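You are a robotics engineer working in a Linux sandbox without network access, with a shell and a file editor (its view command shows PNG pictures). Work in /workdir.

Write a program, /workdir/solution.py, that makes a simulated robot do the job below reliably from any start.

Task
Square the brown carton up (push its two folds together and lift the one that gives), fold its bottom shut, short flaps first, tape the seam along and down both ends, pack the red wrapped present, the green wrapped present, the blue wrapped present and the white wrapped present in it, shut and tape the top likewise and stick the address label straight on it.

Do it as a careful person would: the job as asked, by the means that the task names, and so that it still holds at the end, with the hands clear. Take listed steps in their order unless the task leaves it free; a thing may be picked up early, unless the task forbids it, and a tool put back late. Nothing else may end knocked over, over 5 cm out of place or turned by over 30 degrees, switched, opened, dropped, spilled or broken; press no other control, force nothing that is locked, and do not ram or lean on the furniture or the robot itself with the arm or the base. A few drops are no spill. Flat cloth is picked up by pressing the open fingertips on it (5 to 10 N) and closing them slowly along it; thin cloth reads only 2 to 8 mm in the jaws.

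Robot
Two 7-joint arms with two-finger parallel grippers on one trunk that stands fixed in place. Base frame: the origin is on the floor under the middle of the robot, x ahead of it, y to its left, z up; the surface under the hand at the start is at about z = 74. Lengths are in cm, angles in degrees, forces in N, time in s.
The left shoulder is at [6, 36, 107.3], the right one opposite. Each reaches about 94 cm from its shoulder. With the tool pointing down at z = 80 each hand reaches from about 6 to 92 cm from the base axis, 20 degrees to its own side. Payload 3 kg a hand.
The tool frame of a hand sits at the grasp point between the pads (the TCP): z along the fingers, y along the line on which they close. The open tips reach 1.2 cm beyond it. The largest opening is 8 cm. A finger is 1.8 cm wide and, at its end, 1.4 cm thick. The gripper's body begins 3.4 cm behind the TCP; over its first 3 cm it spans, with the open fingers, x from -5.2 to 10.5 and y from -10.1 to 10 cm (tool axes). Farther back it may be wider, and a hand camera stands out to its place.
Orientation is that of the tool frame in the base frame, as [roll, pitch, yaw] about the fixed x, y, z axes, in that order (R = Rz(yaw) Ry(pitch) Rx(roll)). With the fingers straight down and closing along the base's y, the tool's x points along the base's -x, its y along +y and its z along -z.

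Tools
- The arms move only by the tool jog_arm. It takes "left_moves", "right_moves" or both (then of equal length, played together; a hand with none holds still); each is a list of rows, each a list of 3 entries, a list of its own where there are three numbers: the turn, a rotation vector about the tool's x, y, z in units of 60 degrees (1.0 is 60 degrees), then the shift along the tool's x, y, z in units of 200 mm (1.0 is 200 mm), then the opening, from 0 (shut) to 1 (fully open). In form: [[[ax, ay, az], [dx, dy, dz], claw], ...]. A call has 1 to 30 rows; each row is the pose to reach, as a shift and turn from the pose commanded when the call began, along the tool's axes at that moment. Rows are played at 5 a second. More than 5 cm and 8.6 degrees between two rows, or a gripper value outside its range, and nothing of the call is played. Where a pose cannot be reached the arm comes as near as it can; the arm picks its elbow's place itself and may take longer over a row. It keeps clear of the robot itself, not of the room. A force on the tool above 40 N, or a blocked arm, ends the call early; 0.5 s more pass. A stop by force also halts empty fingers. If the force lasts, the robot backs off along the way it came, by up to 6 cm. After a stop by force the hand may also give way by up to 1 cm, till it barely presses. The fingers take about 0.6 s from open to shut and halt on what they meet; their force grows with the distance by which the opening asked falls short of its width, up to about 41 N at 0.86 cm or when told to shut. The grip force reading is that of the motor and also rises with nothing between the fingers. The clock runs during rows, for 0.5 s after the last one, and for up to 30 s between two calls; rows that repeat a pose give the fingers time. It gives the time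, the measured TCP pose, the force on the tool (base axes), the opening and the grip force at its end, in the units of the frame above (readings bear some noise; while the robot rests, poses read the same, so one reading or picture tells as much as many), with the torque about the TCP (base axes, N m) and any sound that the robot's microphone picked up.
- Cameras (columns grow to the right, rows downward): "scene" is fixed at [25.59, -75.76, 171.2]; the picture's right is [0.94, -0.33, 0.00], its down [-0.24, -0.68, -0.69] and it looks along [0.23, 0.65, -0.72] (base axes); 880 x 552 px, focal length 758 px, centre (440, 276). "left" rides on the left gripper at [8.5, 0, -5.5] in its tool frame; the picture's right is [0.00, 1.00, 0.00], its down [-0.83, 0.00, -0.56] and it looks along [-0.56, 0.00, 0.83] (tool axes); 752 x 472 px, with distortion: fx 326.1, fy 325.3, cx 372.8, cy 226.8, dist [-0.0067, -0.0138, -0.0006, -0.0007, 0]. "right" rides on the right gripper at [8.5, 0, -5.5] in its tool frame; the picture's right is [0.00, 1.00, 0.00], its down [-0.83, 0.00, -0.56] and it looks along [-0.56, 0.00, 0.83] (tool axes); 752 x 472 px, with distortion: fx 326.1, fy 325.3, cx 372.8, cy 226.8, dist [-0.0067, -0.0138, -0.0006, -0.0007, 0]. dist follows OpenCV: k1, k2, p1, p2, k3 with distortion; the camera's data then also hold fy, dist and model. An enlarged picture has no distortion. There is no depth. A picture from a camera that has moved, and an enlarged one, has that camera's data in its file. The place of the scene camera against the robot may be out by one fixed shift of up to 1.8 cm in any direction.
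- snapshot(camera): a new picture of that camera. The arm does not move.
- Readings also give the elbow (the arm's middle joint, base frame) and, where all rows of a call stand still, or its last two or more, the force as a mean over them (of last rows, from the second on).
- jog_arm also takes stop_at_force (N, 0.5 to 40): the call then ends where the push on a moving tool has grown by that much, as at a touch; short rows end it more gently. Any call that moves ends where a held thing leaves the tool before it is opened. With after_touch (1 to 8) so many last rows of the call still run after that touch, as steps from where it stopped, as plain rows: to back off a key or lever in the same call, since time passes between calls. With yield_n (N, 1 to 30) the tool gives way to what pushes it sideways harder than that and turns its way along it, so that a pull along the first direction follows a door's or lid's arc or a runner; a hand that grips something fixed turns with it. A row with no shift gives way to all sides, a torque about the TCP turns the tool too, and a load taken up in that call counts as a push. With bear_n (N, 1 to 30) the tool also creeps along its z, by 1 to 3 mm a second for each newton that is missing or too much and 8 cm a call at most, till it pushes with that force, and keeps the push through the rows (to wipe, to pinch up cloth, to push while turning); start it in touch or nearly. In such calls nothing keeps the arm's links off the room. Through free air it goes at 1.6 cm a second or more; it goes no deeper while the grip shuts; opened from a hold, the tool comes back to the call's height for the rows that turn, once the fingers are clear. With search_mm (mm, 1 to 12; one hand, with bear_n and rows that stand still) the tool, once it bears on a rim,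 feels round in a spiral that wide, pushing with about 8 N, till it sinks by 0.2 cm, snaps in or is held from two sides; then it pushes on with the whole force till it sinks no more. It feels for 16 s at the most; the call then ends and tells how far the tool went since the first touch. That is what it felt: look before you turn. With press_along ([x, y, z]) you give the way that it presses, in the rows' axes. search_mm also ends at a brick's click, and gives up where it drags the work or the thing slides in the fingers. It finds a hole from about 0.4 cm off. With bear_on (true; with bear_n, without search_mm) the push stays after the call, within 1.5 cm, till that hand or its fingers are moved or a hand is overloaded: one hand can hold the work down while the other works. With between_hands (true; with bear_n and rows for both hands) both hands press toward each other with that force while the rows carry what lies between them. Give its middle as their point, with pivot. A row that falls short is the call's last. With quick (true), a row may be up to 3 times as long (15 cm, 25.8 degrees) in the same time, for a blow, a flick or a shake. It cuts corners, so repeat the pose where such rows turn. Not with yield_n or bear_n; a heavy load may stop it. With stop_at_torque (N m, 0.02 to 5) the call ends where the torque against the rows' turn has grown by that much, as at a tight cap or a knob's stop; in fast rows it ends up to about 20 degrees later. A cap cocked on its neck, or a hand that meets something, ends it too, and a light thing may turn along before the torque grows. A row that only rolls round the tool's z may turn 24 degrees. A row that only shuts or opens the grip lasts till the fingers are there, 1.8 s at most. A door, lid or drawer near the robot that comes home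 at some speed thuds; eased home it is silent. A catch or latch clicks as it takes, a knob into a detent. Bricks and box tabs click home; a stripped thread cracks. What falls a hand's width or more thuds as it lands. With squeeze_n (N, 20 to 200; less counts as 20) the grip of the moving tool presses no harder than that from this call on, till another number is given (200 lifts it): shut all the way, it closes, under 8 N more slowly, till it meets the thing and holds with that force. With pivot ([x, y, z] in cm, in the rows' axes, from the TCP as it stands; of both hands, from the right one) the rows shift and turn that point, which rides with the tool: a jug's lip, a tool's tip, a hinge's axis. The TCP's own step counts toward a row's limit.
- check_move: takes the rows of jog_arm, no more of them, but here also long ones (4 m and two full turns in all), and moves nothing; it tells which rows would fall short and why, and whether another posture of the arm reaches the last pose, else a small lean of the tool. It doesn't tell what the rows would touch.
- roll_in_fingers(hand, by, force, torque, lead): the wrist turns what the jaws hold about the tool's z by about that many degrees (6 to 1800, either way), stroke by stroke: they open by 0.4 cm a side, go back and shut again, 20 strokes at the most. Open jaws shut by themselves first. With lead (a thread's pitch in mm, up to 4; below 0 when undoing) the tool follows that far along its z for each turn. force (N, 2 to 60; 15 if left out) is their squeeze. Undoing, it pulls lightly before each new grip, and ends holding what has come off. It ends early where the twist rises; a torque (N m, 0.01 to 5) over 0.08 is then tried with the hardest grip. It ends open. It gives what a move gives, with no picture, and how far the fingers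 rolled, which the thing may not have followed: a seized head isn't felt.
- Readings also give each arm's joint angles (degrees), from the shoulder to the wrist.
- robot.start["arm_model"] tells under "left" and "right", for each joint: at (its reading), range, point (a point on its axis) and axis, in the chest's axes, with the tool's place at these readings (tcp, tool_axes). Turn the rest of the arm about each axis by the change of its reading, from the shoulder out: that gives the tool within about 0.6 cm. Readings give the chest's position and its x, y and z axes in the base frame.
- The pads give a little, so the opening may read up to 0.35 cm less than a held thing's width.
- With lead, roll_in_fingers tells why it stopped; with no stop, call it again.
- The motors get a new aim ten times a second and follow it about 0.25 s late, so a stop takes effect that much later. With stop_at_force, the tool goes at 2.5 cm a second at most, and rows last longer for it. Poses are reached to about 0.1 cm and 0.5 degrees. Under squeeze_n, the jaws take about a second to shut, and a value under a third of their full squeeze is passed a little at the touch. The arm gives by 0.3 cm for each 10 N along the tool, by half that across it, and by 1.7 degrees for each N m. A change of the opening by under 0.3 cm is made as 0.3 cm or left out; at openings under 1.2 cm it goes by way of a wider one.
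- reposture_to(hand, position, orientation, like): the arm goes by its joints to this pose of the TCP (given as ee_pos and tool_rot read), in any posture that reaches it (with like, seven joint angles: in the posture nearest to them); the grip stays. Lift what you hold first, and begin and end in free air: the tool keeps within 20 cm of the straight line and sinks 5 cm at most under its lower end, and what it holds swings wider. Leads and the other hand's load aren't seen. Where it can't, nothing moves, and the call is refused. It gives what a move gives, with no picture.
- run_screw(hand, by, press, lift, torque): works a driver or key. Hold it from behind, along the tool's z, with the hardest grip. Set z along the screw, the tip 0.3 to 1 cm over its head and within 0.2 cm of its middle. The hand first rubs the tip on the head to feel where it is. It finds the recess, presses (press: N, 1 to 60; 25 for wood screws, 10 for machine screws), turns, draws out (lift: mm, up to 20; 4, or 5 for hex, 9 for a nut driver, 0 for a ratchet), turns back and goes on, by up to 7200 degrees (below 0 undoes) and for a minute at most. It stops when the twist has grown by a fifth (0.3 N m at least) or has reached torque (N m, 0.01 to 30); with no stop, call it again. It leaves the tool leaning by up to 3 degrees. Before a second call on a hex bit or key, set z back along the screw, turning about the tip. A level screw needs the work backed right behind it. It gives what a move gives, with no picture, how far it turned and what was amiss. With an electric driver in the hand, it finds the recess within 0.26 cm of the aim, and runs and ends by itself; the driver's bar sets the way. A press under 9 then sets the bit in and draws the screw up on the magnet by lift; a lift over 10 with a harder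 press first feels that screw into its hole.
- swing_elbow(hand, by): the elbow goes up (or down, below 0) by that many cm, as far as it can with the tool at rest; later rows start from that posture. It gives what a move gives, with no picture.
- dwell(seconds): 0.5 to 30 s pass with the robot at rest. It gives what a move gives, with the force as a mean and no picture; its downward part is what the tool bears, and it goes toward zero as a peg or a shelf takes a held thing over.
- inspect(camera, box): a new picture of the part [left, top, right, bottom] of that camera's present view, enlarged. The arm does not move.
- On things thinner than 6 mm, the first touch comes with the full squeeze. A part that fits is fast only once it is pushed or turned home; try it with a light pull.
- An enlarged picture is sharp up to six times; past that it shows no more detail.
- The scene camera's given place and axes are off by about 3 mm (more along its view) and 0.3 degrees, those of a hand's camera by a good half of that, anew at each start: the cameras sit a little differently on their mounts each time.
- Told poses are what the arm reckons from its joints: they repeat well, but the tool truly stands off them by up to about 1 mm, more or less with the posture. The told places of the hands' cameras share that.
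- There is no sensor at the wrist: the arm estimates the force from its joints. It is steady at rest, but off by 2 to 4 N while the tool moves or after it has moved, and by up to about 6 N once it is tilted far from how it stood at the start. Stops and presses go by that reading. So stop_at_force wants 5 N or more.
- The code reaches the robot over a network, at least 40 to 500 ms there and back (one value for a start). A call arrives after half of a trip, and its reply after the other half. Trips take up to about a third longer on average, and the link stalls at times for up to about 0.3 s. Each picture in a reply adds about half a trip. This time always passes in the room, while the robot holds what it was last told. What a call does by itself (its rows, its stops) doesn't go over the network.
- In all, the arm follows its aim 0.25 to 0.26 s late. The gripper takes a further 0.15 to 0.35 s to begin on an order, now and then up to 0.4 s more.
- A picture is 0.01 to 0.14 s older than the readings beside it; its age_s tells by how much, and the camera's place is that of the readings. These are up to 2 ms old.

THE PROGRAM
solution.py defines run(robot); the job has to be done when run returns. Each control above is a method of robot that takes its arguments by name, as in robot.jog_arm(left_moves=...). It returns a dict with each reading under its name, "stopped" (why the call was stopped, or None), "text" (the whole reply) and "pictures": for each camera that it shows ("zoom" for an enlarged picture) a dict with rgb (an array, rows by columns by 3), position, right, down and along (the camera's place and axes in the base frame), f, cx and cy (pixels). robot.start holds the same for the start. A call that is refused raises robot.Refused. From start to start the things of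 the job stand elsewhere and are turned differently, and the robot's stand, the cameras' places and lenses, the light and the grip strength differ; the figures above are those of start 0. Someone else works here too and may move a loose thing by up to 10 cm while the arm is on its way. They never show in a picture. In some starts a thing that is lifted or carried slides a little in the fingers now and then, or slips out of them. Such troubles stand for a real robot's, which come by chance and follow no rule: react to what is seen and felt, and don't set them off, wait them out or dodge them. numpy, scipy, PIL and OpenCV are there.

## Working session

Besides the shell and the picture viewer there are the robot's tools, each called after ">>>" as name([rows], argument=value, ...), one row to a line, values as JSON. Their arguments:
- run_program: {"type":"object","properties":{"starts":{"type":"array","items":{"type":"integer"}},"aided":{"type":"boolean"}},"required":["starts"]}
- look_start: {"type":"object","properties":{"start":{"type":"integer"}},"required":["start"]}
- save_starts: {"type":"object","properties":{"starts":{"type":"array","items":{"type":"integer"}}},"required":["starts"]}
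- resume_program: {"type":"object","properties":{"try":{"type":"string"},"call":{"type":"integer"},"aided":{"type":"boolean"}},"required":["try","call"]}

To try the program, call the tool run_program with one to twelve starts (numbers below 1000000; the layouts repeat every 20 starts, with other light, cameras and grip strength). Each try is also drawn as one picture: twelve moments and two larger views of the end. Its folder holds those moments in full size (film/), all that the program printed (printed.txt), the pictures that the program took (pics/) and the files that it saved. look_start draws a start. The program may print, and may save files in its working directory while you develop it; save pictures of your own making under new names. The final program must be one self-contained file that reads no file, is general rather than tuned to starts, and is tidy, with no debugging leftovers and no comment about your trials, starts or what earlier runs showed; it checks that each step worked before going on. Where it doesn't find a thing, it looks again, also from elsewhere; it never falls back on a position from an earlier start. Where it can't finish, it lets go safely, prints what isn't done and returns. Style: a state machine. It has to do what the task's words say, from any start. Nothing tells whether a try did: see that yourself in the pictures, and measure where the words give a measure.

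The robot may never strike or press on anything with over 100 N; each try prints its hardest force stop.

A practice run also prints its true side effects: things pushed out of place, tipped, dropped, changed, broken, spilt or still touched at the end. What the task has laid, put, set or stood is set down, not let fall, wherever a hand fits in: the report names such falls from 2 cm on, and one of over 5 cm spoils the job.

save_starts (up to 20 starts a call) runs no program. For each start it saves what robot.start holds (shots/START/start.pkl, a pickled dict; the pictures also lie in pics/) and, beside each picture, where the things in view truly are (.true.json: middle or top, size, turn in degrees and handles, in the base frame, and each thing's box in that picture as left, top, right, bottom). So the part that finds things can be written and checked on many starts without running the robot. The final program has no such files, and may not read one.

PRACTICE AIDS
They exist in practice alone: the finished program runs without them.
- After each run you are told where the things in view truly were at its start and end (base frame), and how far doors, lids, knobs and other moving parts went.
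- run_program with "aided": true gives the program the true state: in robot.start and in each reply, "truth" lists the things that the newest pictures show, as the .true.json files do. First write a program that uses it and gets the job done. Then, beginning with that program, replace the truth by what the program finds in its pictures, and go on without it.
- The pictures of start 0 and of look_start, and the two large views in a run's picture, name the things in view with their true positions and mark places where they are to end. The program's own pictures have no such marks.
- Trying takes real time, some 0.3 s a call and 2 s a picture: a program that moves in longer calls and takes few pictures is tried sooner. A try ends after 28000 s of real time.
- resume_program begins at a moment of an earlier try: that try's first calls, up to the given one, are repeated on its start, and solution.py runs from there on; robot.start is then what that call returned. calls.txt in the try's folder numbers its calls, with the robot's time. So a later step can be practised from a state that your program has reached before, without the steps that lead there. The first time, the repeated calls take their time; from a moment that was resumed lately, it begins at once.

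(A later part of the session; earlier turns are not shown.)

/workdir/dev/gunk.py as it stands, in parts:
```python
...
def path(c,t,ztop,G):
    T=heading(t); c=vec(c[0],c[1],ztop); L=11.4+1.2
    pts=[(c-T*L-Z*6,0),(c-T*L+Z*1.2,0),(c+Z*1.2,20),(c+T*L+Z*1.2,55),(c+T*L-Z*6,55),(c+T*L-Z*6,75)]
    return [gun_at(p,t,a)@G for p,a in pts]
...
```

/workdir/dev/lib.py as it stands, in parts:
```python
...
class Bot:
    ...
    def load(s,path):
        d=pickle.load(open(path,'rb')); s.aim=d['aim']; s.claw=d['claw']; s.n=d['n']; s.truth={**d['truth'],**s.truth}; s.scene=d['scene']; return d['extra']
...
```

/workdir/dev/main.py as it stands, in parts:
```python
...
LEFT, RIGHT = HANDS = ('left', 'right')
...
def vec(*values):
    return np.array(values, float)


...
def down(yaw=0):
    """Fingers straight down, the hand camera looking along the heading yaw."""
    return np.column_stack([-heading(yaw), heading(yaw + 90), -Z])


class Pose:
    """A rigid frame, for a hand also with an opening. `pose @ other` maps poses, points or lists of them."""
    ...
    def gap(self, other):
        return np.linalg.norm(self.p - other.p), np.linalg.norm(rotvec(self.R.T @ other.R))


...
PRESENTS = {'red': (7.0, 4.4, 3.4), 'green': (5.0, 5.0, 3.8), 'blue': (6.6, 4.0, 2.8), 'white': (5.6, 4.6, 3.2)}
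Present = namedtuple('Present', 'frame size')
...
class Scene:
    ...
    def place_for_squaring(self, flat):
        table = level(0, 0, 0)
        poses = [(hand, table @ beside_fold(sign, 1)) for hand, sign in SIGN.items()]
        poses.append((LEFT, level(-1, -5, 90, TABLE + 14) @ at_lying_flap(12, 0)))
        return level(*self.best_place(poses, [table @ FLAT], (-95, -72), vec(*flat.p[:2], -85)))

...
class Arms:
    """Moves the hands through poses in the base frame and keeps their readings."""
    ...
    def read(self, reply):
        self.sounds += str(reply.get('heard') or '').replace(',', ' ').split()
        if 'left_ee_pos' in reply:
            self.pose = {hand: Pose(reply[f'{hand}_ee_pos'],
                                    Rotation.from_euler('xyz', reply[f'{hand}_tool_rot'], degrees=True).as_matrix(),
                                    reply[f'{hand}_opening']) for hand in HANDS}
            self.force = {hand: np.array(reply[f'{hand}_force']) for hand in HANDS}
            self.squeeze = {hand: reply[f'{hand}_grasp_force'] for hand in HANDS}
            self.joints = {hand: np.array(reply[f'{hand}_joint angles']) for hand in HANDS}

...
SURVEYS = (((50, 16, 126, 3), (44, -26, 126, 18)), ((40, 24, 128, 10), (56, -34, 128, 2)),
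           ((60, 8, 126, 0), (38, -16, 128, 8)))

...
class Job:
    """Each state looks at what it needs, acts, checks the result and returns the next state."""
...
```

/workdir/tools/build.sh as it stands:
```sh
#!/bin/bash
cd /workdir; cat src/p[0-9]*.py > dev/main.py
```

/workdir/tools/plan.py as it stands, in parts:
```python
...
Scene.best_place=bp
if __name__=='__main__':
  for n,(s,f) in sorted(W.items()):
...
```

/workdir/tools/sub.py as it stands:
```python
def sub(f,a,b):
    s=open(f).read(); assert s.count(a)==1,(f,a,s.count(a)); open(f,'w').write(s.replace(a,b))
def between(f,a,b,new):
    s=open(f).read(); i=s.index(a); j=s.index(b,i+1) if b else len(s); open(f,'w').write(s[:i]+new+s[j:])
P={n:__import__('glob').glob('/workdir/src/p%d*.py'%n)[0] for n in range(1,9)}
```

```bash
cd /workdir; cat > /tmp/ed.py <<'E'
from sub import *
sub(P[8],"((60, 8, 126, 0), (38, -16, 128, 8)))","((54, 6, 122, 6), (38, -22, 128, 8)))")
E
cd tools; python3 -c "import sys; sys.path.insert(0,'.'); exec(open('/tmp/ed.py').read())"; bash build.sh; cd ..
cat > dev/mock.py <<'E'
"""Dry run of the job with a robot that does what it is told and finders that tell what is expected."""
import sys, pickle, glob, numpy as np, main as M
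from main import *
class Robot:
    class Refused(Exception): pass
    def __init__(s):
        s.pose={LEFT:Pose([46.7,27.7,108],down(0),8),RIGHT:Pose([40.9,-3.8,107],down(0),8)}; s.n=0; s.t=0; s.start=s.reply(); s.log=[]
    def reply(s):
        r={'stopped':None,'heard':'rip, rip'}
        for h in HANDS:
            r.update({h+'_ee_pos':s.pose[h].p,h+'_tool_rot':Rotation.from_matrix(s.pose[h].R).as_euler('xyz',degrees=True),h+'_opening':s.pose[h].opening,h+'_force':[0,0,0],h+'_moment':[0,0,0],h+'_grasp_force':30,h+'_joint angles':[0,0,10,0,0,0,0]})
        return r
    def jog_arm(s,**k):
        s.n+=1; p0=dict(s.pose)
        for h in HANDS:
            for row in k.get(h+'_moves',[]):
                T=p0[h]@Pose(np.array(row[1])*20,Rotation.from_rotvec(np.radians(np.array(row[0])*60)).as_matrix(),row[2]*8)
                g=s.pose[h].gap(T); assert g[0]<=5 and g[1]<=8.6,g
                s.pose[h]=T; s.log.append((h,T,s.state))
        s.t+=0.7+0.2*max(len(k.get(h+'_moves',[])) for h in HANDS)
        return s.reply()
    def dwell(s,seconds): s.t+=seconds; return s.reply()
    def reposture_to(s,**k): return s.reply()
def setup(path):
    d=pickle.load(open(path,'rb')); r=Robot(); job=Job(r); job.__dict__.update(d['job'])
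    sc=job.scene; sc.presents={n:p if isinstance(p,Present) or p is None else Present(p,vec(*PRESENTS[n])) for n,p in sc.presents.items()}
    true=dict(sc.presents); gun=sc.gun; label=sc.label
    Arms.look=lambda self,hand,hidden=(): None
    M.expect=lambda c,m: c or print('   (expect)',m)
    M.best_carton=lambda v,g: g[0]
    M.find_gun=lambda v: gun; M.find_label=lambda v: label; M.find_label_on_lid=lambda v,g: g
    M.find_present=lambda v,n,*a: true[n]
    M.follow_flat_carton=lambda v,f: f; M.find_flat_carton=lambda v: job.scene.place_for_squaring(job.flat)
    M.find_lying_carton=lambda v,f: (*(f@vec(-7.5,0,0))[:2],f.yaw,70)
    return r,job
if __name__=='__main__':
    r,job=setup(sorted(glob.glob('/workdir/runs/059_start101/state_*.pkl'),key=lambda f:int(f.split('_')[-2]))[1])
    state=job.slide_carton
    for _ in range(40):
        r.state=state.__name__; print(r.state,r.n,round(r.t)); state=state()
        if not state: break
    print(job.done,r.n,r.t)
E
cd dev; time python3 mock.py
```

```text
slide_carton 0 0
square 5 15
stand_up 14 47
   (expect) the flap was missed
fold_short_flaps 23 70
fold_long_flaps 30 90Traceback (most recent call last):
  File "/workdir/dev/mock.py", line 40, in <module>
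    r.state=state.__name__; print(r.state,r.n,round(r.t)); state=state()
                                                                 ~~~~~^^
  File "/workdir/dev/main.py", line 1258, in fold_long_flaps
    self.turn_carton(self.place)
    ~~~~~~~~~~~~~~~~^^^^^^^^^^^^
  File "/workdir/dev/main.py", line 1235, in turn_carton
    raise Trouble('the carton did not turn')
main.Trouble: the carton did not turn

real	0m3.138s
user	0m3.049s
sys	0m0.109s
```

```bash
cd /workdir/dev; sed -i "s/h+'_opening':s.pose\[h\].opening/h+'_opening':max(s.pose[h].opening,0.35)/" mock.py; sed -i "s/    M.best_carton=lambda v,g: g\[0\]/    M.best_carton=lambda v,g: g[0]\n    M.find_present=None/" mock.py; time python3 mock.py 2>&1 | tail -60
```

```text
slide_carton 0 0
square 5 15
stand_up 14 47
fold_short_flaps 23 70
fold_long_flaps 30 90
hold_flaps_shut 49 138
take_gun 52 145
   (expect) the tape gun was missed
tape 59 160
check_taped 90 234
turn_over 96 251
open_long_flaps 107 284
pack 112 297
   (expect) the red present was missed
   (expect) the red present slipped out
pack 128 332
   (expect) the green present was missed
   (expect) the green present slipped out
pack 143 363
   (expect) the blue present was missed
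   (expect) the blue present slipped out
pack 158 393
   (expect) the white present was missed
   (expect) the white present slipped out
raise_long_flaps 173 423
fold_short_flaps 178 436
fold_long_flaps 191 470
hold_flaps_shut 210 526
take_gun 213 534
   (expect) the tape gun was missed
tape 220 549
check_taped 251 622
take_label 257 638
stick_label 263 655
{'pack the blue present', 'tape the bottom', 'square the carton', 'fold the top', 'pack the red present', 'pack the green present', 'fold the bottom', 'pack the white present', 'tape the top', 'stick the label on'} 279 689.1
real	0m4.324s
user	0m4.443s
sys	0m0.077s
```

>>> run_program(starts=[107,108,109,110,111,112,113,114], aided=true)

```text
start 107: the program ran to its end; ended at 739 s after 349 calls; force stops 0; side effects: none; picture: runs/060_start107/film.png
truly, at the start (base frame, cm): brown carton middle [65.4, -2.5, 74.2], turned -116.0 degrees; wrapped present middle [60.7, 30.6, 76.5], turned -101.0 degrees; brown carton inside top [61.4, -0.6, 81.8], turned -116.0 degrees; wrapped present middle [58.2, 20.9, 76.7], turned -108.0 degrees; wrapped present middle [52.5, 32.7, 76.2], turned -106.0 degrees; wrapped present middle [50.1, 23.0, 76.4], turned -99.0 degrees; address label middle [75.4, 19.5, 81.5], turned -90.0 degrees; brown carton back bottom flap middle [50.8, -12.1, 75.1], turned to 0.0 degrees (shut 90.0, open 0.0); brown carton back wall middle [58.8, -16.0, 75.1], turned to 178.0 degrees (shut 90.0, open 0.0); brown carton right bottom flap middle [49.6, -15.4, 74.4], turned to -0.0 degrees (shut 90.0, open 0.0); brown carton right wall middle [57.3, -19.2, 74.4], turned to 2.0 degrees (shut 90.0, open 0.0); brown carton front bottom flap middle [57.4, 1.4, 74.2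], turned to 0.0 degrees (shut 90.0, open 0.0); brown carton back top flap middle [66.8, -19.9, 75.1], turned to 0.0 degrees (shut 90.0, open 0.0); brown carton right top flap middle [64.9, -22.9, 74.4], turned to -0.0 degrees (shut 90.0, open 0.0); brown carton left bottom flap middle [59.3, 4.4, 74.8], turned to 0.0 degrees (shut 90.0, open 0.0); brown carton left wall middle [66.9, 0.6, 74.8], turned to 2.0 degrees (shut 90.0, open 0.0)
truly, at the end (base frame, cm): brown carton middle [52.9, -6.0, 79.2], turned 16.0 degrees; address label middle [53.9, -9.8, 84.5], turned -73.0 degrees; brown carton front top flap middle [53.9, -9.7, 84.3], turned to 90.1 degrees (shut 90.0, open 0.0); brown carton left top flap middle [48.2, -15.2, 83.9], turned to 89.9 degrees (shut 90.0, open 0.0); brown carton back top flap middle [56.7, -16.9, 84.3], turned to 90.2 degrees (shut 90.0, open 0.0); brown carton right top flap middle [62.4, -11.4, 83.9], turned to 89.9 degrees (shut 90.0, open 0.0); brown carton left wall middle [44.6, -16.5, 79.2], turned to 87.4 degrees (shut 90.0, open 0.0); brown carton back wall middle [57.8, -20.6, 79.2], turned to 92.6 degrees (shut 90.0, open 0.0); brown carton right wall middle [66.1, -10.2, 79.2], turned to 87.4 degrees (shut 90.0, open 0.0); red tape gun middle [64.2, -42.9, 76.9], turned 10.0 degrees; present board middle [55.4, 26.8, 74.4], turned -104.0 degrees
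truly, parts that move: brown carton back bottom flap turns from 90 (shut) to 0 (open) degrees: 0 at the start, -11.1 to 90.3 on the way, 90 at the end; brown carton back wall turns from 90 (shut) to 0 (open) degrees: 178 at the start, 45 to 178 on the way, 92.6 at the end; brown carton right bottom flap turns from 90 (shut) to 0 (open) degrees: -0 at the start, -0 to 121.8 on the way, 89.7 at the end; brown carton right wall turns from 90 (shut) to 0 (open) degrees: 2 at the start, 2 to 135 on the way, 87.4 at the end; brown carton front bottom flap turns from 90 (shut) to 0 (open) degrees: 0 at the start, -3.6 to 90.3 on the way, 90 at the end; brown carton back top flap turns from 90 (shut) to 0 (open) degrees: 0 at the start, -125 to 90.3 on the way, 90.2 at the end; brown carton right top flap turns from 90 (shut) to 0 (open) degrees: -0 at the start, -0 to 117.8 on the way, 89.9 at the end; brown carton left bottom flap turns from 90 (shut) to 0 (open) degrees: 0 at the start, 0 to 118.3 on the way, 89.7 at the end
All done.

start 108: the program ran to its end; ended at 758 s after 360 calls; force stops 0; side effects: none; picture: runs/060_start108/film.png
truly, at the start (base frame, cm): brown carton middle [51.9, -9.2, 74.2], turned -114.0 degrees; wrapped present middle [37.4, 21.9, 76.5], turned 6.0 degrees; brown carton inside top [47.9, -7.4, 81.8], turned -114.0 degrees; wrapped present middle [47.4, 22.4, 76.7], turned -1.0 degrees; wrapped present middle [37.8, 13.5, 76.2], turned 1.0 degrees; wrapped present middle [47.8, 14.0, 76.4], turned 8.0 degrees; address label middle [65.8, 24.2, 81.5], turned -72.0 degrees; brown carton back wall middle [45.8, -22.9, 75.1], turned to 178.0 degrees (shut 90.0, open 0.0); label feeder middle [68.3, 25.0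, 77.7], turned -72.0 degrees; brown carton back bottom flap middle [37.7, -19.2, 75.1], turned to 0.0 degrees (shut 90.0, open 0.0); brown carton back top flap middle [53.9, -26.5, 75.1], turned to 0.0 degrees (shut 90.0, open 0.0); brown carton left wall middle [53.4, -6.0, 74.8], turned to 2.0 degrees (shut 90.0, open 0.0); brown carton right wall middle [44.3, -26.1, 74.4], turned to 2.0 degrees (shut 90.0, open 0.0); brown carton front bottom flap middle [43.9, -5.6, 74.2], turned to 0.0 degrees (shut 90.0, open 0.0); brown carton front top flap middle [60.0, -12.9, 74.2], turned to 0.0 degrees (shut 90.0, open 0.0); brown carton left bottom flap middle [45.7, -2.5, 74.8], turned to 0.0 degrees (shut 90.0, open 0.0)
truly, at the end (base frame, cm): brown carton middle [46.0, -11.6, 79.2], turned 24.0 degrees; address label middle [65.8, 24.2, 81.5], turned -72.0 degrees; label feeder middle [68.3, 25.0, 77.7], turned -72.0 degrees; present board middle [42.6, 18.0, 74.4], turned 3.0 degrees; red tape gun middle [48.1, -45.6, 76.9], turned 9.0 degrees; brown carton left top flap middle [42.6, -21.3, 83.9], turned to 89.9 degrees (shut 90.0, open 0.0); brown carton back top flap middle [51.3, -21.9, 84.3], turned to 90.2 degrees (shut 90.0, open 0.0); brown carton back wall middle [52.8, -25.4, 79.2], turned to 92.6 degrees (shut 90.0, open 0.0); brown carton left wall middle [39.2, -23.0, 79.2], turned to 87.4 degrees (shut 90.0, open 0.0); brown carton right top flap middle [56.2, -15.7, 83.9], turned to 89.9 degrees (shut 90.0, open 0.0); brown carton right wall middle [59.6, -14.0, 79.2], turned to 87.4 degrees (shut 90.0, open 0.0); brown carton front top flap middle [47.6, -15.1, 84.3], turned to 90.2 degrees (shut 90.0, open 0.0)
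truly, parts that move: brown carton back wall turns from 90 (shut) to 0 (open) degrees: 178 at the start, 45.4 to 178 on the way, 92.6 at the end; brown carton back bottom flap turns from 90 (shut) to 0 (open) degrees: 0 at the start, -14.2 to 90.3 on the way, 90 at the end; brown carton back top flap turns from 90 (shut) to 0 (open) degrees: 0 at the start, -124.6 to 90.3 on the way, 90.2 at the end; brown carton left wall turns from 90 (shut) to 0 (open) degrees: 2 at the start, 2 to 134.6 on the way, 87.4 at the end; brown carton right wall turns from 90 (shut) to 0 (open) degrees: 2 at the start, 2 to 134.6 on the way, 87.4 at the end; brown carton front bottom flap turns from 90 (shut) to 0 (open) degrees: 0 at the start, -2.9 to 90.3 on the way, 90 at the end; brown carton front top flap turns from 90 (shut) to 0 (open) degrees: 0 at the start, -125.2 to 90.3 on the way, 90.2 at the end; brown carton left bottom flap turns from 90 (shut) to 0 (open) degrees: 0 at the start, 0 to 106.8 on the way, 89.7 at the end
take_label: the label was not found
take_label: the label was not found
take_label: the label was not found

start 109: the program ran to its end; ended at 778 s after 361 calls; force stops 0; side effects: none; picture: runs/060_start109/film.png
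truly, at the start (base frame, cm): brown carton middle [63.3, -9.0, 74.2], turned -108.0 degrees; wrapped present middle [48.6, 24.2, 76.5], turned -6.0 degrees; brown carton inside top [59.0, -7.6, 81.8], turned -108.0 degrees; wrapped present middle [58.5, 22.7, 76.7], turned -13.0 degrees; wrapped present middle [47.3, 15.8, 76.2], turned -11.0 degrees; wrapped present middle [57.2, 14.4, 76.4], turned -4.0 degrees; address label middle [77.8, 20.1, 81.5], turned -79.0 degrees; brown carton back bottom flap middle [50.1, -20.5, 75.1], turned to 0.0 degrees (shut 90.0, open 0.0); brown carton front bottom flap middle [54.8, -6.2, 74.2], turned to 0.0 degrees (shut 90.0, open 0.0); brown carton back wall middle [58.5, -23.3, 75.1], turned to 178.0 degrees (shut 90.0, open 0.0); brown carton left bottom flap middle [56.3, -3.0, 74.8], turned to 0.0 degrees (shut 90.0, open 0.0); brown carton left wall middle [64.4, -5.7, 74.8], turned to 2.0 degrees (shut 90.0, open 0.0); brown carton right bottom flap middle [49.4, -23.9, 74.4], turned to -0.0 degrees (shut 90.0, open 0.0); brown carton right wall middle [57.4, -26.6, 74.4], turned to 2.0 degrees (shut 90.0, open 0.0); brown carton back top flap middle [67.0, -26.1, 75.1], turned to 0.0 degrees (shut 90.0, open 0.0); brown carton front top flap middle [71.7, -11.8, 74.2], turned to 0.0 degrees (shut 90.0, open 0.0)
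truly, at the end (base frame, cm): brown carton middle [51.8, -9.1, 79.2], turned 17.0 degrees; address label middle [53.1, -12.8, 84.5], turned -73.0 degrees; brown carton front top flap middle [52.9, -12.7, 84.3], turned to 90.3 degrees (shut 90.0, open 0.0); brown carton left top flap middle [47.2, -18.3, 83.9], turned to 90.0 degrees (shut 90.0, open 0.0); brown carton back top flap middle [55.8, -19.9, 84.3], turned to 90.3 degrees (shut 90.0, open 0.0); brown carton right top flap middle [61.4, -14.3, 83.9], turned to 90.0 degrees (shut 90.0, open 0.0); brown carton left wall middle [43.6, -19.6, 79.2], turned to 87.4 degrees (shut 90.0, open 0.0); brown carton back wall middle [56.9, -23.6, 79.2], turned to 92.6 degrees (shut 90.0, open 0.0); brown carton right wall middle [65.1, -13.1, 79.2], turned to 87.4 degrees (shut 90.0, open 0.0); red tape gun middle [60.1, -46.7, 76.9], turned -10.0 degrees; present board middle [52.9, 19.3, 74.4], turned -9.0 degrees; carton leaflet middle [92.8, -12.3, 87.3], turned -98.0 degrees
truly, parts that move: brown carton back bottom flap turns from 90 (shut) to 0 (open) degrees: 0 at the start, -14.5 to 90.3 on the way, 90 at the end; brown carton front bottom flap turns from 90 (shut) to 0 (open) degrees: 0 at the start, -3.9 to 90.3 on the way, 90 at the end; brown carton back wall turns from 90 (shut) to 0 (open) degrees: 178 at the start, 45.2 to 178 on the way, 92.6 at the end; brown carton left bottom flap turns from 90 (shut) to 0 (open) degrees: 0 at the start, 0 to 120.5 on the way, 89.7 at the end; brown carton left wall turns from 90 (shut) to 0 (open) degrees: 2 at the start, 2 to 134.8 on the way, 87.4 at the end; brown carton right bottom flap turns from 90 (shut) to 0 (open) degrees: -0 at the start, -0 to 118.7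 on the way, 89.7 at the end; brown carton right wall turns from 90 (shut) to 0 (open) degrees: 2 at the start, 2 to 134.8 on the way, 87.4 at the end; brown carton back top flap turns from 90 (shut) to 0 (open) degrees: 0 at the start, -124.8 to 90.3 on the way, 90.3 at the end
hold_flaps_shut: the long flaps are not shut
hold_flaps_shut: the long flaps are not shut
All done.

start 110: the program ran to its end; ended at 221 s after 97 calls; force stops 0; side effects: none; picture: runs/060_start110/film.png
truly, at the start (base frame, cm): brown carton middle [61.5, -6.0, 74.2], turned -90.0 degrees; wrapped present middle [60.8, 24.4, 76.5], turned -83.0 degrees; brown carton inside top [57.0, -6.0, 81.8], turned -90.0 degrees; wrapped present middle [61.4, 14.4, 76.7], turned -90.0 degrees; wrapped present middle [52.4, 23.8, 76.2], turned -88.0 degrees; wrapped present middle [53.0, 13.8, 76.4], turned -81.0 degrees; address label middle [75.4, 19.5, 81.5], turned -90.0 degrees; present board middle [56.9, 19.1, 74.4], turned -86.0 degrees; brown carton back bottom flap middle [52.6, -21.0, 75.1], turned to 0.0 degrees (shut 90.0, open 0.0); brown carton front bottom flap middle [52.6, -6.0, 74.2], turned to 0.0 degrees (shut 90.0, open 0.0); brown carton left bottom flap middle [53.0, -2.5, 74.8], turned to 0.0 degrees (shut 90.0, open 0.0); brown carton back wall middle [61.5, -21.0, 75.1], turned to 178.0 degrees (shut 90.0, open 0.0); brown carton right bottom flap middle [53.0, -24.5, 74.4], turned to -0.0 degrees (shut 90.0, open 0.0); brown carton left wall middle [61.5, -2.5, 74.8], turned to 2.0 degrees (shut 90.0, open 0.0); label feeder middle [78.0, 19.5, 77.7], turned -90.0 degrees; brown carton right wall middle [61.5, -24.5, 74.4], turned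 to 2.0 degrees (shut 90.0, open 0.0)
truly, at the end (base frame, cm): brown carton middle [50.4, -6.0, 86.6], turned -158.0 degrees; wrapped present middle [60.8, 24.4, 76.5], turned -83.0 degrees; wrapped present middle [61.4, 14.4, 76.7], turned -90.0 degrees; wrapped present middle [52.4, 23.8, 76.2], turned -88.0 degrees; wrapped present middle [53.0, 13.8, 76.4], turned -81.0 degrees; address label middle [75.4, 19.5, 81.5], turned -90.0 degrees; brown carton right bottom flap middle [46.1, -16.2, 91.4], turned to 88.7 degrees (shut 90.0, open 0.0); brown carton back bottom flap middle [54.3, -17.7, 94.0], turned to 52.7 degrees (shut 90.0, open 0.0); brown carton front bottom flap middle [51.5, -8.8, 94.1], turned to 51.8 degrees (shut 90.0, open 0.0); brown carton right wall middle [42.5, -17.4, 86.6], turned to 87.5 degrees (shut 90.0, open 0.0); brown carton left bottom flap middle [59.7, -10.4, 91.4], turned to 88.7 degrees (shut 90.0, open 0.0); brown carton back wall middle [55.5, -20.5, 86.6], turned to 92.5 degrees (shut 90.0, open 0.0); brown carton left wall middle [63.3, -9.2, 86.6], turned to 87.5 degrees (shut 90.0, open 0.0); brown carton right top flap middle [42.6, -17.4, 78.2], turned to 1.2 degrees (shut 90.0, open 0.0); brown carton back top flap middle [55.4, -20.5, 77.8], turned to 0.7 degrees (shut 90.0, open 0.0); brown carton front top flap middle [50.4, -6.1, 77.8], turned to 1.4 degrees (shut 90.0, open 0.0)
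truly, parts that move: brown carton back bottom flap turns from 90 (shut) to 0 (open) degrees: 0 at the start, -14.4 to 90.3 on the way, 52.7 at the end; brown carton front bottom flap turns from 90 (shut) to 0 (open) degrees: 0 at the start, -4.9 to 90.3 on the way, 51.8 at the end; brown carton left bottom flap turns from 90 (shut) to 0 (open) degrees: 0 at the start, 0 to 118.2 on the way, 88.7 at the end; brown carton back wall turns from 90 (shut) to 0 (open) degrees: 178 at the start, 45.3 to 178 on the way, 92.5 at the end; brown carton right bottom flap turns from 90 (shut) to 0 (open) degrees: -0 at the start, -0 to 120.9 on the way, 88.7 at the end; brown carton left wall turns from 90 (shut) to 0 (open) degrees: 2 at the start, 2 to 134.7 on the way, 87.5 at the end; brown carton right wall turns from 90 (shut) to 0 (open) degrees: 2 at the start, 2 to 134.7 on the way, 87.5 at the end; brown carton back top flap turns from 90 (shut) to 0 (open) degrees: 0 at the start, -0.2 to 1.3 on the way, 0.7 at the end
hold_flaps_shut: the long flaps are not shut
hold_flaps_shut: the long flaps are not shut
hold_flaps_shut: the long flaps are not shut

start 111: the program ran to its end; ended at 707 s after 342 calls; force stops 0; side effects: none; picture: runs/060_start111/film.png
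truly, at the start (base frame, cm): brown carton middle [57.1, -8.1, 74.2], turned -91.0 degrees; wrapped present middle [46.5, 19.7, 76.5], turned 93.0 degrees; brown carton inside top [52.7, -8.0, 81.8], turned -91.0 degrees; wrapped present middle [46.6, 29.7, 76.7], turned 86.0 degrees; wrapped present middle [54.9, 19.7, 76.2], turned 88.0 degrees; wrapped present middle [55.0, 29.7, 76.4], turned 95.0 degrees; address label middle [66.6, 20.1, 81.5], turned -93.0 degrees; label feeder middle [69.2, 20.0, 77.7], turned -93.0 degrees; brown carton back wall middle [56.9, -23.1, 75.1], turned to 178.0 degrees (shut 90.0, open 0.0); present board middle [50.7, 24.7, 74.4], turned 90.0 degrees; brown carton back bottom flap middle [48.0, -22.9, 75.1], turned to 0.0 degrees (shut 90.0, open 0.0); brown carton right wall middle [56.8, -26.6, 74.4], turned to 2.0 degrees (shut 90.0, open 0.0); brown carton back top flap middle [65.8, -23.2, 75.1], turned to 0.0 degrees (shut 90.0, open 0.0); brown carton right bottom flap middle [48.3, -26.4, 74.4], turned to -0.0 degrees (shut 90.0, open 0.0); brown carton left wall middle [57.2, -4.6, 74.8], turned to 2.0 degrees (shut 90.0, open 0.0); brown carton front bottom flap middle [48.3, -7.9, 74.2], turned to 0.0 degrees (shut 90.0, open 0.0)
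truly, at the end (base frame, cm): brown carton middle [47.9, -6.0, 79.2], turned 23.0 degrees; address label middle [49.7, -9.7, 84.5], turned -67.0 degrees; brown carton front top flap middle [49.3, -9.5, 84.3], turned to 90.2 degrees (shut 90.0, open 0.0); brown carton left top flap middle [44.3, -15.7, 83.9], turned to 89.9 degrees (shut 90.0, open 0.0); brown carton back top flap middle [52.9, -16.4, 84.3], turned to 90.2 degrees (shut 90.0, open 0.0); brown carton right top flap middle [58.0, -10.2, 83.9], turned to 89.9 degrees (shut 90.0, open 0.0); brown carton left wall middle [40.8, -17.3, 79.2], turned to 87.4 degrees (shut 90.0, open 0.0); brown carton back wall middle [54.4, -19.9, 79.2], turned to 92.6 degrees (shut 90.0, open 0.0); brown carton right wall middle [61.5, -8.6, 79.2], turned to 87.4 degrees (shut 90.0, open 0.0); red tape gun middle [55.7, -42.8, 76.9], turned 5.0 degrees; carton leaflet middle [85.1, -11.2, 87.3], turned -83.0 degrees; present board middle [50.7, 24.7, 74.4], turned 90.0 degrees; label feeder middle [69.2, 20.0, 77.7], turned -93.0 degrees
truly, parts that move: brown carton back wall turns from 90 (shut) to 0 (open) degrees: 178 at the start, 45 to 178 on the way, 92.6 at the end; brown carton back bottom flap turns from 90 (shut) to 0 (open) degrees: 0 at the start, -17.9 to 90.3 on the way, 90 at the end; brown carton right wall turns from 90 (shut) to 0 (open) degrees: 2 at the start, 2 to 135 on the way, 87.4 at the end; brown carton back top flap turns from 90 (shut) to 0 (open) degrees: 0 at the start, -124.4 to 90.3 on the way, 90.2 at the end; brown carton right bottom flap turns from 90 (shut) to 0 (open) degrees: -0 at the start, -0 to 120.7 on the way, 89.7 at the end; brown carton left wall turns from 90 (shut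) to 0 (open) degrees: 2 at the start, 2 to 135 on the way, 87.4 at the end; brown carton front bottom flap turns from 90 (shut) to 0 (open) degrees: 0 at the start, -3.4 to 90.3 on the way, 90 at the end; brown carton front top flap turns from 90 (shut) to 0 (open) degrees: 0 at the start, -126.2 to 90.3 on the way, 90.2 at the end
All done.

start 112: the program ran to its end; ended at 736 s after 354 calls; force stops 0; side effects: none; picture: runs/060_start112/film.png
truly, at the start (base frame, cm): brown carton middle [59.6, -0.8, 74.2], turned -111.0 degrees; wrapped present middle [58.5, 28.6, 76.5], turned -162.0 degrees; brown carton inside top [55.4, 0.8, 81.8], turned -111.0 degrees; wrapped present middle [48.9, 26.0, 76.7], turned -169.0 degrees; wrapped present middle [56.3, 36.7, 76.2], turned -167.0 degrees; wrapped present middle [46.7, 34.1, 76.4], turned -160.0 degrees; address label middle [70.4, 19.5, 81.5], turned -90.0 degrees; present board middle [52.6, 31.4, 74.4], turned -165.0 degrees; carton leaflet middle [88.7, -15.3, 87.3], turned -101.0 degrees; brown carton back top flap middle [62.6, -17.9, 75.1], turned to 0.0 degrees (shut 90.0, open 0.0); brown carton front top flap middle [67.9, -3.9, 74.2], turned to 0.0 degrees (shut 90.0, open 0.0); brown carton left top flap middle [68.8, -0.5, 74.8], turned to 0.0 degrees (shut 90.0, open 0.0); brown carton right top flap middle [61.0, -21.1, 74.4], turned to -0.0 degrees (shut 90.0, open 0.0); brown carton back wall middle [54.3, -14.8, 75.1], turned to 178.0 degrees (shut 90.0, open 0.0); brown carton left wall middle [60.8, 2.5, 74.8], turned to 2.0 degrees (shut 90.0, open 0.0); brown carton right wall middle [53.0, -18.1, 74.4], turned to 2.0 degrees (shut 90.0, open 0.0)
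truly, at the end (base frame, cm): brown carton middle [44.6, -0.6, 79.2], turned 29.0 degrees; address label middle [46.4, -4.2, 84.5], turned -60.0 degrees; brown carton front top flap middle [46.4, -3.9, 84.3], turned to 90.1 degrees (shut 90.0, open 0.0); brown carton left top flap middle [42.1, -10.6, 83.9], turned to 89.8 degrees (shut 90.0, open 0.0); brown carton back top flap middle [50.8, -10.3, 84.3], turned to 90.1 degrees (shut 90.0, open 0.0); brown carton right top flap middle [55.1, -3.6, 83.9], turned to 89.8 degrees (shut 90.0, open 0.0); brown carton left wall middle [38.9, -12.6, 79.2], turned to 87.4 degrees (shut 90.0, open 0.0); brown carton back wall middle [52.7, -13.6, 79.2], turned to 92.6 degrees (shut 90.0, open 0.0); brown carton right wall middle [58.4, -1.6, 79.2], turned to 87.4 degrees (shut 90.0, open 0.0); red tape gun middle [54.8, -46.8, 76.9], turned 14.0 degrees; label feeder middle [73.0, 19.5, 77.7], turned -90.0 degrees; present board middle [52.6, 31.4, 74.4], turned -165.0 degrees
truly, parts that move: brown carton back top flap turns from 90 (shut) to 0 (open) degrees: 0 at the start, -124.5 to 90.3 on the way, 90.1 at the end; brown carton front top flap turns from 90 (shut) to 0 (open) degrees: 0 at the start, -125.8 to 90.3 on the way, 90.1 at the end; brown carton left top flap turns from 90 (shut) to 0 (open) degrees: 0 at the start, -1 to 99.1 on the way, 89.8 at the end; brown carton right top flap turns from 90 (shut) to 0 (open) degrees: -0 at the start, -0 to 105 on the way, 89.8 at the end; brown carton back wall turns from 90 (shut) to 0 (open) degrees: 178 at the start, 45 to 178 on the way, 92.6 at the end; brown carton left wall turns from 90 (shut) to 0 (open) degrees: 2 at the start, 2 to 135 on the way, 87.4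 at the end; brown carton right wall turns from 90 (shut) to 0 (open) degrees: 2 at the start, 2 to 135 on the way, 87.4 at the end; brown carton left bottom flap turns from 90 (shut) to 0 (open) degrees: 0 at the start, 0 to 119.1 on the way, 89.7 at the end
All done.

start 113: the program ran to its end; ended at 733 s after 352 calls; force stops 0; side effects: parcel label is still touched; picture: runs/060_start113/film.png
truly, at the start (base frame, cm): brown carton middle [47.8, 4.8, 74.2], turned -63.0 degrees; wrapped present middle [45.5, 41.4, 76.5], turned -40.0 degrees; brown carton inside top [43.8, 2.8, 81.8], turned -63.0 degrees; wrapped present middle [52.8, 34.6, 76.7], turned -47.0 degrees; wrapped present middle [39.8, 35.3, 76.2], turned -45.0 degrees; wrapped present middle [47.1, 28.4, 76.4], turned -38.0 degrees; address label middle [67.3, 27.0, 81.5], turned -106.0 degrees; present board middle [46.3, 34.9, 74.4], turned -43.0 degrees; brown carton back bottom flap middle [46.6, -12.6, 75.1], turned to 0.0 degrees (shut 90.0, open 0.0); brown carton back wall middle [54.5, -8.6, 75.1], turned to 178.0 degrees (shut 90.0, open 0.0); brown carton right bottom flap middle [48.5, -15.5, 74.4], turned to -0.0 degrees (shut 90.0, open 0.0); brown carton right wall middle [56.1, -11.7, 74.4], turned to 2.0 degrees (shut 90.0, open 0.0); brown carton front bottom flap middle [39.8, 0.8, 74.2], turned to 0.0 degrees (shut 90.0, open 0.0); brown carton back top flap middle [62.5, -4.6, 75.1], turned to 0.0 degrees (shut 90.0, open 0.0); brown carton left bottom flap middle [38.6, 4.1, 74.8], turned to 0.0 degrees (shut 90.0, open 0.0); brown carton left wall middle [46.2, 8.0, 74.8], turned to 2.0 degrees (shut 90.0, open 0.0)
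truly, at the end (base frame, cm): brown carton middle [49.5, 4.3, 79.2], turned 20.0 degrees; address label middle [63.2, 28.3, 91.0], turned -106.0 degrees; label feeder middle [69.8, 26.3, 77.7], turned -106.0 degrees; present board middle [46.3, 34.9, 74.4], turned -43.0 degrees; brown carton right top flap middle [59.4, -0.5, 83.9], turned to 89.9 degrees (shut 90.0, open 0.0); brown carton front top flap middle [50.8, 0.7, 84.3], turned to 90.1 degrees (shut 90.0, open 0.0); brown carton right wall middle [62.9, 1.0, 79.2], turned to 87.4 degrees (shut 90.0, open 0.0); red tape gun middle [54.7, -32.7, 76.9], turned 29.0 degrees; brown carton front bottom flap middle [50.8, 0.7, 74.2], turned to 90.0 degrees (shut 90.0, open 0.0); brown carton back top flap middle [54.0, -6.4, 84.3], turned to 90.2 degrees (shut 90.0, open 0.0); brown carton left top flap middle [45.4, -5.2, 83.9], turned to 89.9 degrees (shut 90.0, open 0.0); brown carton back wall middle [55.3, -10.0, 79.2], turned to 92.6 degrees (shut 90.0, open 0.0); brown carton left wall middle [41.9, -6.7, 79.2], turned to 87.4 degrees (shut 90.0, open 0.0)
truly, parts that move: brown carton back bottom flap turns from 90 (shut) to 0 (open) degrees: 0 at the start, -14 to 90.3 on the way, 90 at the end; brown carton back wall turns from 90 (shut) to 0 (open) degrees: 178 at the start, 45.3 to 178 on the way, 92.6 at the end; brown carton right bottom flap turns from 90 (shut) to 0 (open) degrees: -0 at the start, -0 to 118.8 on the way, 89.7 at the end; brown carton right wall turns from 90 (shut) to 0 (open) degrees: 2 at the start, 2 to 134.7 on the way, 87.4 at the end; brown carton front bottom flap turns from 90 (shut) to 0 (open) degrees: 0 at the start, -3.2 to 90.3 on the way, 90 at the end; brown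 carton back top flap turns from 90 (shut) to 0 (open) degrees: 0 at the start, -124.8 to 90.3 on the way, 90.2 at the end; brown carton left bottom flap turns from 90 (shut) to 0 (open) degrees: 0 at the start, 0 to 119.2 on the way, 89.7 at the end; brown carton left wall turns from 90 (shut) to 0 (open) degrees: 2 at the start, 2 to 134.7 on the way, 87.4 at the end
take_label: left hand out of reach, approached as far as the arm can
take_label: left hand out of reach, approached as far as the arm can
take_label: left hand out of reach, approached as far as the arm can

start 114: the program ran to its end; ended at 759 s after 348 calls; force stops 0; side effects: none; picture: runs/060_start114/film.png
truly, at the start (base frame, cm): brown carton middle [54.5, -5.8, 74.2], turned -65.0 degrees; wrapped present middle [42.8, 34.8, 76.5], turned 37.0 degrees; brown carton inside top [50.5, -7.7, 81.8], turned -65.0 degrees; wrapped present middle [51.1, 40.4, 76.7], turned 30.0 degrees; wrapped present middle [47.5, 27.8, 76.2], turned 32.0 degrees; wrapped present middle [55.8, 33.5, 76.4], turned 39.0 degrees; address label middle [72.1, 29.7, 81.5], turned -88.0 degrees; present board middle [49.3, 34.1, 74.4], turned 34.0 degrees; brown carton back top flap middle [69.0, -15.5, 75.1], turned to 0.0 degrees (shut 90.0, open 0.0); brown carton back wall middle [60.9, -19.4, 75.1], turned to 178.0 degrees (shut 90.0, open 0.0); brown carton right top flap middle [70.1, -18.9, 74.4], turned to -0.0 degrees (shut 90.0, open 0.0); brown carton right wall middle [62.5, -22.5, 74.4], turned to 2.0 degrees (shut 90.0, open 0.0); brown carton back bottom flap middle [52.9, -23.2, 75.1], turned to 0.0 degrees (shut 90.0, open 0.0); carton leaflet middle [87.6, -2.1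, 87.3], turned -84.0 degrees; brown carton front top flap middle [62.5, -2.0, 74.2], turned to 0.0 degrees (shut 90.0, open 0.0); brown carton right bottom flap middle [54.8, -26.2, 74.4], turned to -0.0 degrees (shut 90.0, open 0.0)
truly, at the end (base frame, cm): brown carton middle [52.0, -4.4, 79.2], turned 18.0 degrees; address label middle [53.2, -8.2, 84.5], turned -71.0 degrees; brown carton front top flap middle [53.1, -8.1, 84.3], turned to 90.1 degrees (shut 90.0, open 0.0); brown carton left top flap middle [47.6, -13.8, 83.9], turned to 89.8 degrees (shut 90.0, open 0.0); brown carton back top flap middle [56.1, -15.2, 84.3], turned to 90.1 degrees (shut 90.0, open 0.0); brown carton right top flap middle [61.7, -9.6, 83.9], turned to 89.8 degrees (shut 90.0, open 0.0); brown carton left wall middle [44.0, -15.1, 79.2], turned to 87.4 degrees (shut 90.0, open 0.0); brown carton back wall middle [57.3, -18.9, 79.2], turned to 92.6 degrees (shut 90.0, open 0.0); brown carton right wall middle [65.3, -8.2, 79.2], turned to 87.4 degrees (shut 90.0, open 0.0); red tape gun middle [59.6, -41.0, 76.9], turned -9.0 degrees; carton leaflet middle [87.6, -2.1, 87.3], turned -84.0 degrees
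truly, parts that move: brown carton back top flap turns from 90 (shut) to 0 (open) degrees: 0 at the start, -125.6 to 90.3 on the way, 90.1 at the end; brown carton back wall turns from 90 (shut) to 0 (open) degrees: 178 at the start, 45.3 to 178 on the way, 92.6 at the end; brown carton right top flap turns from 90 (shut) to 0 (open) degrees: -0 at the start, -0 to 119.5 on the way, 89.8 at the end; brown carton right wall turns from 90 (shut) to 0 (open) degrees: 2 at the start, 2 to 134.7 on the way, 87.4 at the end; brown carton back bottom flap turns from 90 (shut) to 0 (open) degrees: 0 at the start, -18 to 90.3 on the way, 90 at the end; brown carton front top flap turns from 90 (shut) to 0 (open) degrees: 0 at the start, -125.9 to 90.3 on the way, 90.1 at the end; brown carton right bottom flap turns from 90 (shut) to 0 (open) degrees: -0 at the start, -0 to 117.7 on the way, 89.7 at the end; brown carton left wall turns from 90 (shut) to 0 (open) degrees: 2 at the start, 2 to 134.7 on the way, 87.4 at the end
All done.
```

```bash
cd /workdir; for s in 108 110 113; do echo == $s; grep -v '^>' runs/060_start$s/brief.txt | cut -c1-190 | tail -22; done
```

```text
== 108
 #248 carton [50.1,-18.7,91.2] z84 sh-1 L[-3,-3] S[3,0] m0.67 | err [0.0,-0.3,0.0] 1.2 th87 [-6,-7,-1,1]
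 #257 carton [49.9,-18.6,91.2] z84 sh-2 L[-6,-4] S[73,54] m0.76 | err [-0.0,-0.1,0.0] 1.2 th87 [-6,-8,54,54]
 #265 carton [49.3,-18.8,23.0] z84 sh-2 L[-5,-9] S[60,64] m0.72 | err [-0.0,-0.1,0.0] -0.0 th87 [-6,-7,54,54]
#271 gap 2.1 box-f2
 #282 carton [49.3,-18.6,23.8] z84 sh-3 L[40,42] S[85,86] m0.80 | err [0.0,-0.1,0.0] -0.2 th87 [39,40,88,88]
 #286 carton [49.3,-18.3,23.2] z84 sh-3 L[91,90] S[90,90] m0.98 | err [0.2,0.1,0.0] -0.8 th87 [90,90,90,90]
 #327 carton [49.4,-18.6,23.7] z84 sh-2 L[89,90] S[90,90] m0.79 | err [-0.0,-0.1,0.0] -0.3 th87 [90,90,90,90]
 #330 find_label  NONE true[65.8,24.2,81.5]-72.0 tilt0
 #332 find_label  NONE true[65.8,24.2,81.5]-72.0 tilt0
 #336 find_label  NONE true[65.8,24.2,81.5]-72.0 tilt0
TROUBLE #336 take_label the label was not found
 #339 carton [49.4,-18.6,23.8] z84 sh-2 L[86,91] S[90,90] m0.82 | err [-0.0,-0.1,0.0] -0.2 th87 [90,90,90,90]
 #342 find_label  NONE true[65.8,24.2,81.5]-72.0 tilt0
 #344 find_label  NONE true[65.8,24.2,81.5]-72.0 tilt0
 #348 find_label  NONE true[65.8,24.2,81.5]-72.0 tilt0
TROUBLE #348 take_label the label was not found
 #351 carton [49.4,-18.6,23.8] z84 sh-3 L[85,92] S[90,90] m0.82 | err [-0.0,-0.1,0.0] -0.2 th87 [90,90,90,90]
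 #354 find_label  NONE true[65.8,24.2,81.5]-72.0 tilt0
 #356 find_label  NONE true[65.8,24.2,81.5]-72.0 tilt0
 #360 find_label  NONE true[65.8,24.2,81.5]-72.0 tilt0
TROUBLE #360 take_label the label was not found
END #360 t758 real1786 elbow35/53 margin(9, 'lJ6#78') done9
== 110
 #3 find_gun  [63.5,-42.8,9.7] 
 #3 find_label  [75.0,19.8,-3.2] err[-0.4,0.3,-3.2] z81.5
 #3 find_flat_carton  [61.3,-13.4,-89.8] err[-0.2,0.1,0.2] z74.2
 #12 find_flat_carton  [53.9,-14.2,-96.9] err[-0.2,0.2,0.1] z74.2
#19 ['square:1178'] r[-1,-19,1]
 #26 find_lying_carton  [54.2,-6.1,-97.1,63.9] [54.3,-6.3,74.2]-97.0 th65
 #37 carton [54.7,-14.1,90.6] z91 sh18 L[-1,1] S[2,2] m0.93 | err [0.3,-0.2,0.0] 0.6 th75 [0,0,0,0]
 #46 carton [54.9,-13.4,91.3] z91 sh1 L[-3,3] S[64,80] m0.87 | err [0.4,-0.3,0.0] 0.3 th89 [1,0,61,62]
 #54 carton [54.5,-12.7,21.8] z91 sh5 L[1,-2] S[62,63] m0.79 | err [0.0,0.2,0.0] 0.8 th87 [1,0,61,62]
#60 gap 2.1 box-f2
 #71 carton [54.9,-12.3,22.0] z91 sh3 L[91,68] S[85,85] m0.81 | err [0.4,0.2,0.0] 1.0 th88 [50,53,89,89]
 #75 carton [54.5,-12.5,21.5] z91 sh2 L[90,-62] S[90,90] m0.66 | err [-0.0,0.2,0.0] -0.5 th88 [90,90,90,90]
TROUBLE #75 hold_flaps_shut the long flaps are not shut
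 #81 carton [54.3,-12.6,22.4] z91 sh3 L[93,65] S[85,85] m0.80 | err [0.3,0.2,0.0] 0.4 th88 [51,53,89,89]
 #85 carton [54.0,-12.8,21.6] z91 sh2 L[90,-61] S[90,90] m0.64 | err [-0.0,0.2,0.0] -0.4 th88 [90,89,90,90]
TROUBLE #85 hold_flaps_shut the long flaps are not shut
 #91 carton [53.7,-12.7,22.3] z91 sh3 L[93,63] S[85,85] m0.82 | err [0.3,0.2,0.0] 0.3 th88 [52,53,89,89]
 #95 carton [53.4,-12.9,21.5] z91 sh2 L[90,-59] S[90,90] m0.66 | err [0.0,0.2,0.0] -0.5 th88 [90,90,90,90]
TROUBLE #95 hold_flaps_shut the long flaps are not shut
END #97 t220 real459 elbow36/54 margin(9, 'lJ6#65') done1
== 113
 #168 find_present blue NONE true[39.8,35.3,76.2]-45.0 tilt0
 #168 find_present white [46.9,28.2,139.0] err[-0.2,-0.3,-3.0] z76.4
 #180 carton [53.7,-0.8,25.9] z84 sh-2 L[-66,-60] S[4,-2] m0.84 | err [0.2,-0.1,0.0] -0.1 th87 [-65,-63,-1,1]
 #199 carton [53.7,-0.8,25.9] z84 sh-2 L[-66,-61] S[4,-2] m0.84 | err [0.2,-0.0,0.0] -0.1 th87 [-65,-63,-1,1]
 #218 carton [53.7,-0.8,25.9] z84 sh-2 L[-65,-60] S[4,-2] m0.83 | err [0.2,-0.0,0.0] -0.1 th87 [-65,-63,-1,1]
 #225 carton [53.6,-0.7,26.7] z84 sh-1 L[-5,-10] S[4,-2] m0.89 | err [0.1,0.0,0.0] 0.7 th87 [-6,-8,-1,1]
 #233 carton [53.4,-2.6,90.0] z84 sh-5 L[5,-6] S[4,-1] m0.87 | err [0.1,-0.1,0.0] 0.0 th87 [-6,-8,-1,1]
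 #242 carton [52.9,-2.5,89.7] z84 sh-1 L[91,-10] S[72,50] m0.86 | err [-0.0,0.4,0.0] -0.3 th87 [-6,-8,51,54]
 #250 carton [52.6,-3.0,20.0] z84 sh-0 L[-5,-10] S[58,50] m0.81 | err [0.0,0.0,0.0] 1.0 th87 [-6,-8,51,54]
#256 gap 2.1 box-f1
 #266 carton [52.1,-3.2,20.0] z84 sh-0 L[45,44] S[82,81] m0.83 | err [-0.2,-0.2,0.0] -0.0 th87 [38,40,88,88]
 #270 carton [51.8,-3.0,18.2] z84 sh-3 L[90,90] S[90,90] m0.89 | err [-0.5,0.1,0.0] -1.8 th87 [90,90,90,90]
 #315 carton [52.3,-2.9,20.8] z84 sh1 L[91,91] S[90,90] m0.87 | err [-0.1,-0.0,0.0] 0.8 th87 [90,90,90,90]
#322 ['take_label:1578'] left hand out of reach, approached as far as the arm can:row 2 (row 2: joint 6 at its end (1 is at the shoulder); short by 0.3 cm and 1.0 degrees)
TROUBLE #322 take_label left hand out of reach, approached as far as the arm can
 #329 carton [52.4,-2.9,20.5] z84 sh-0 L[91,92] S[90,90] m0.89 | err [-0.1,-0.1,0.0] 0.5 th87 [90,90,90,90]
#336 ['take_label:1578'] left hand out of reach, approached as far as the arm can:row 3 (row 3: joint 6 at its end (1 is at the shoulder); short by 0.7 cm and 2.0 degrees)
TROUBLE #336 take_label left hand out of reach, approached as far as the arm can
 #343 carton [52.4,-2.9,20.5] z84 sh-1 L[92,93] S[90,90] m0.89 | err [0.0,-0.1,0.0] 0.5 th87 [90,90,90,90]
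#350 ['take_label:1578'] left hand out of reach, approached as far as the arm can:row 3 (row 3: joint 6 at its end (1 is at the shoulder); short by 0.5 cm and 2.0 degrees)
TROUBLE #350 take_label left hand out of reach, approached as far as the arm can
END #352 t733 real1729 elbow42/59 margin(-1, 'lJ6#337') done9
```

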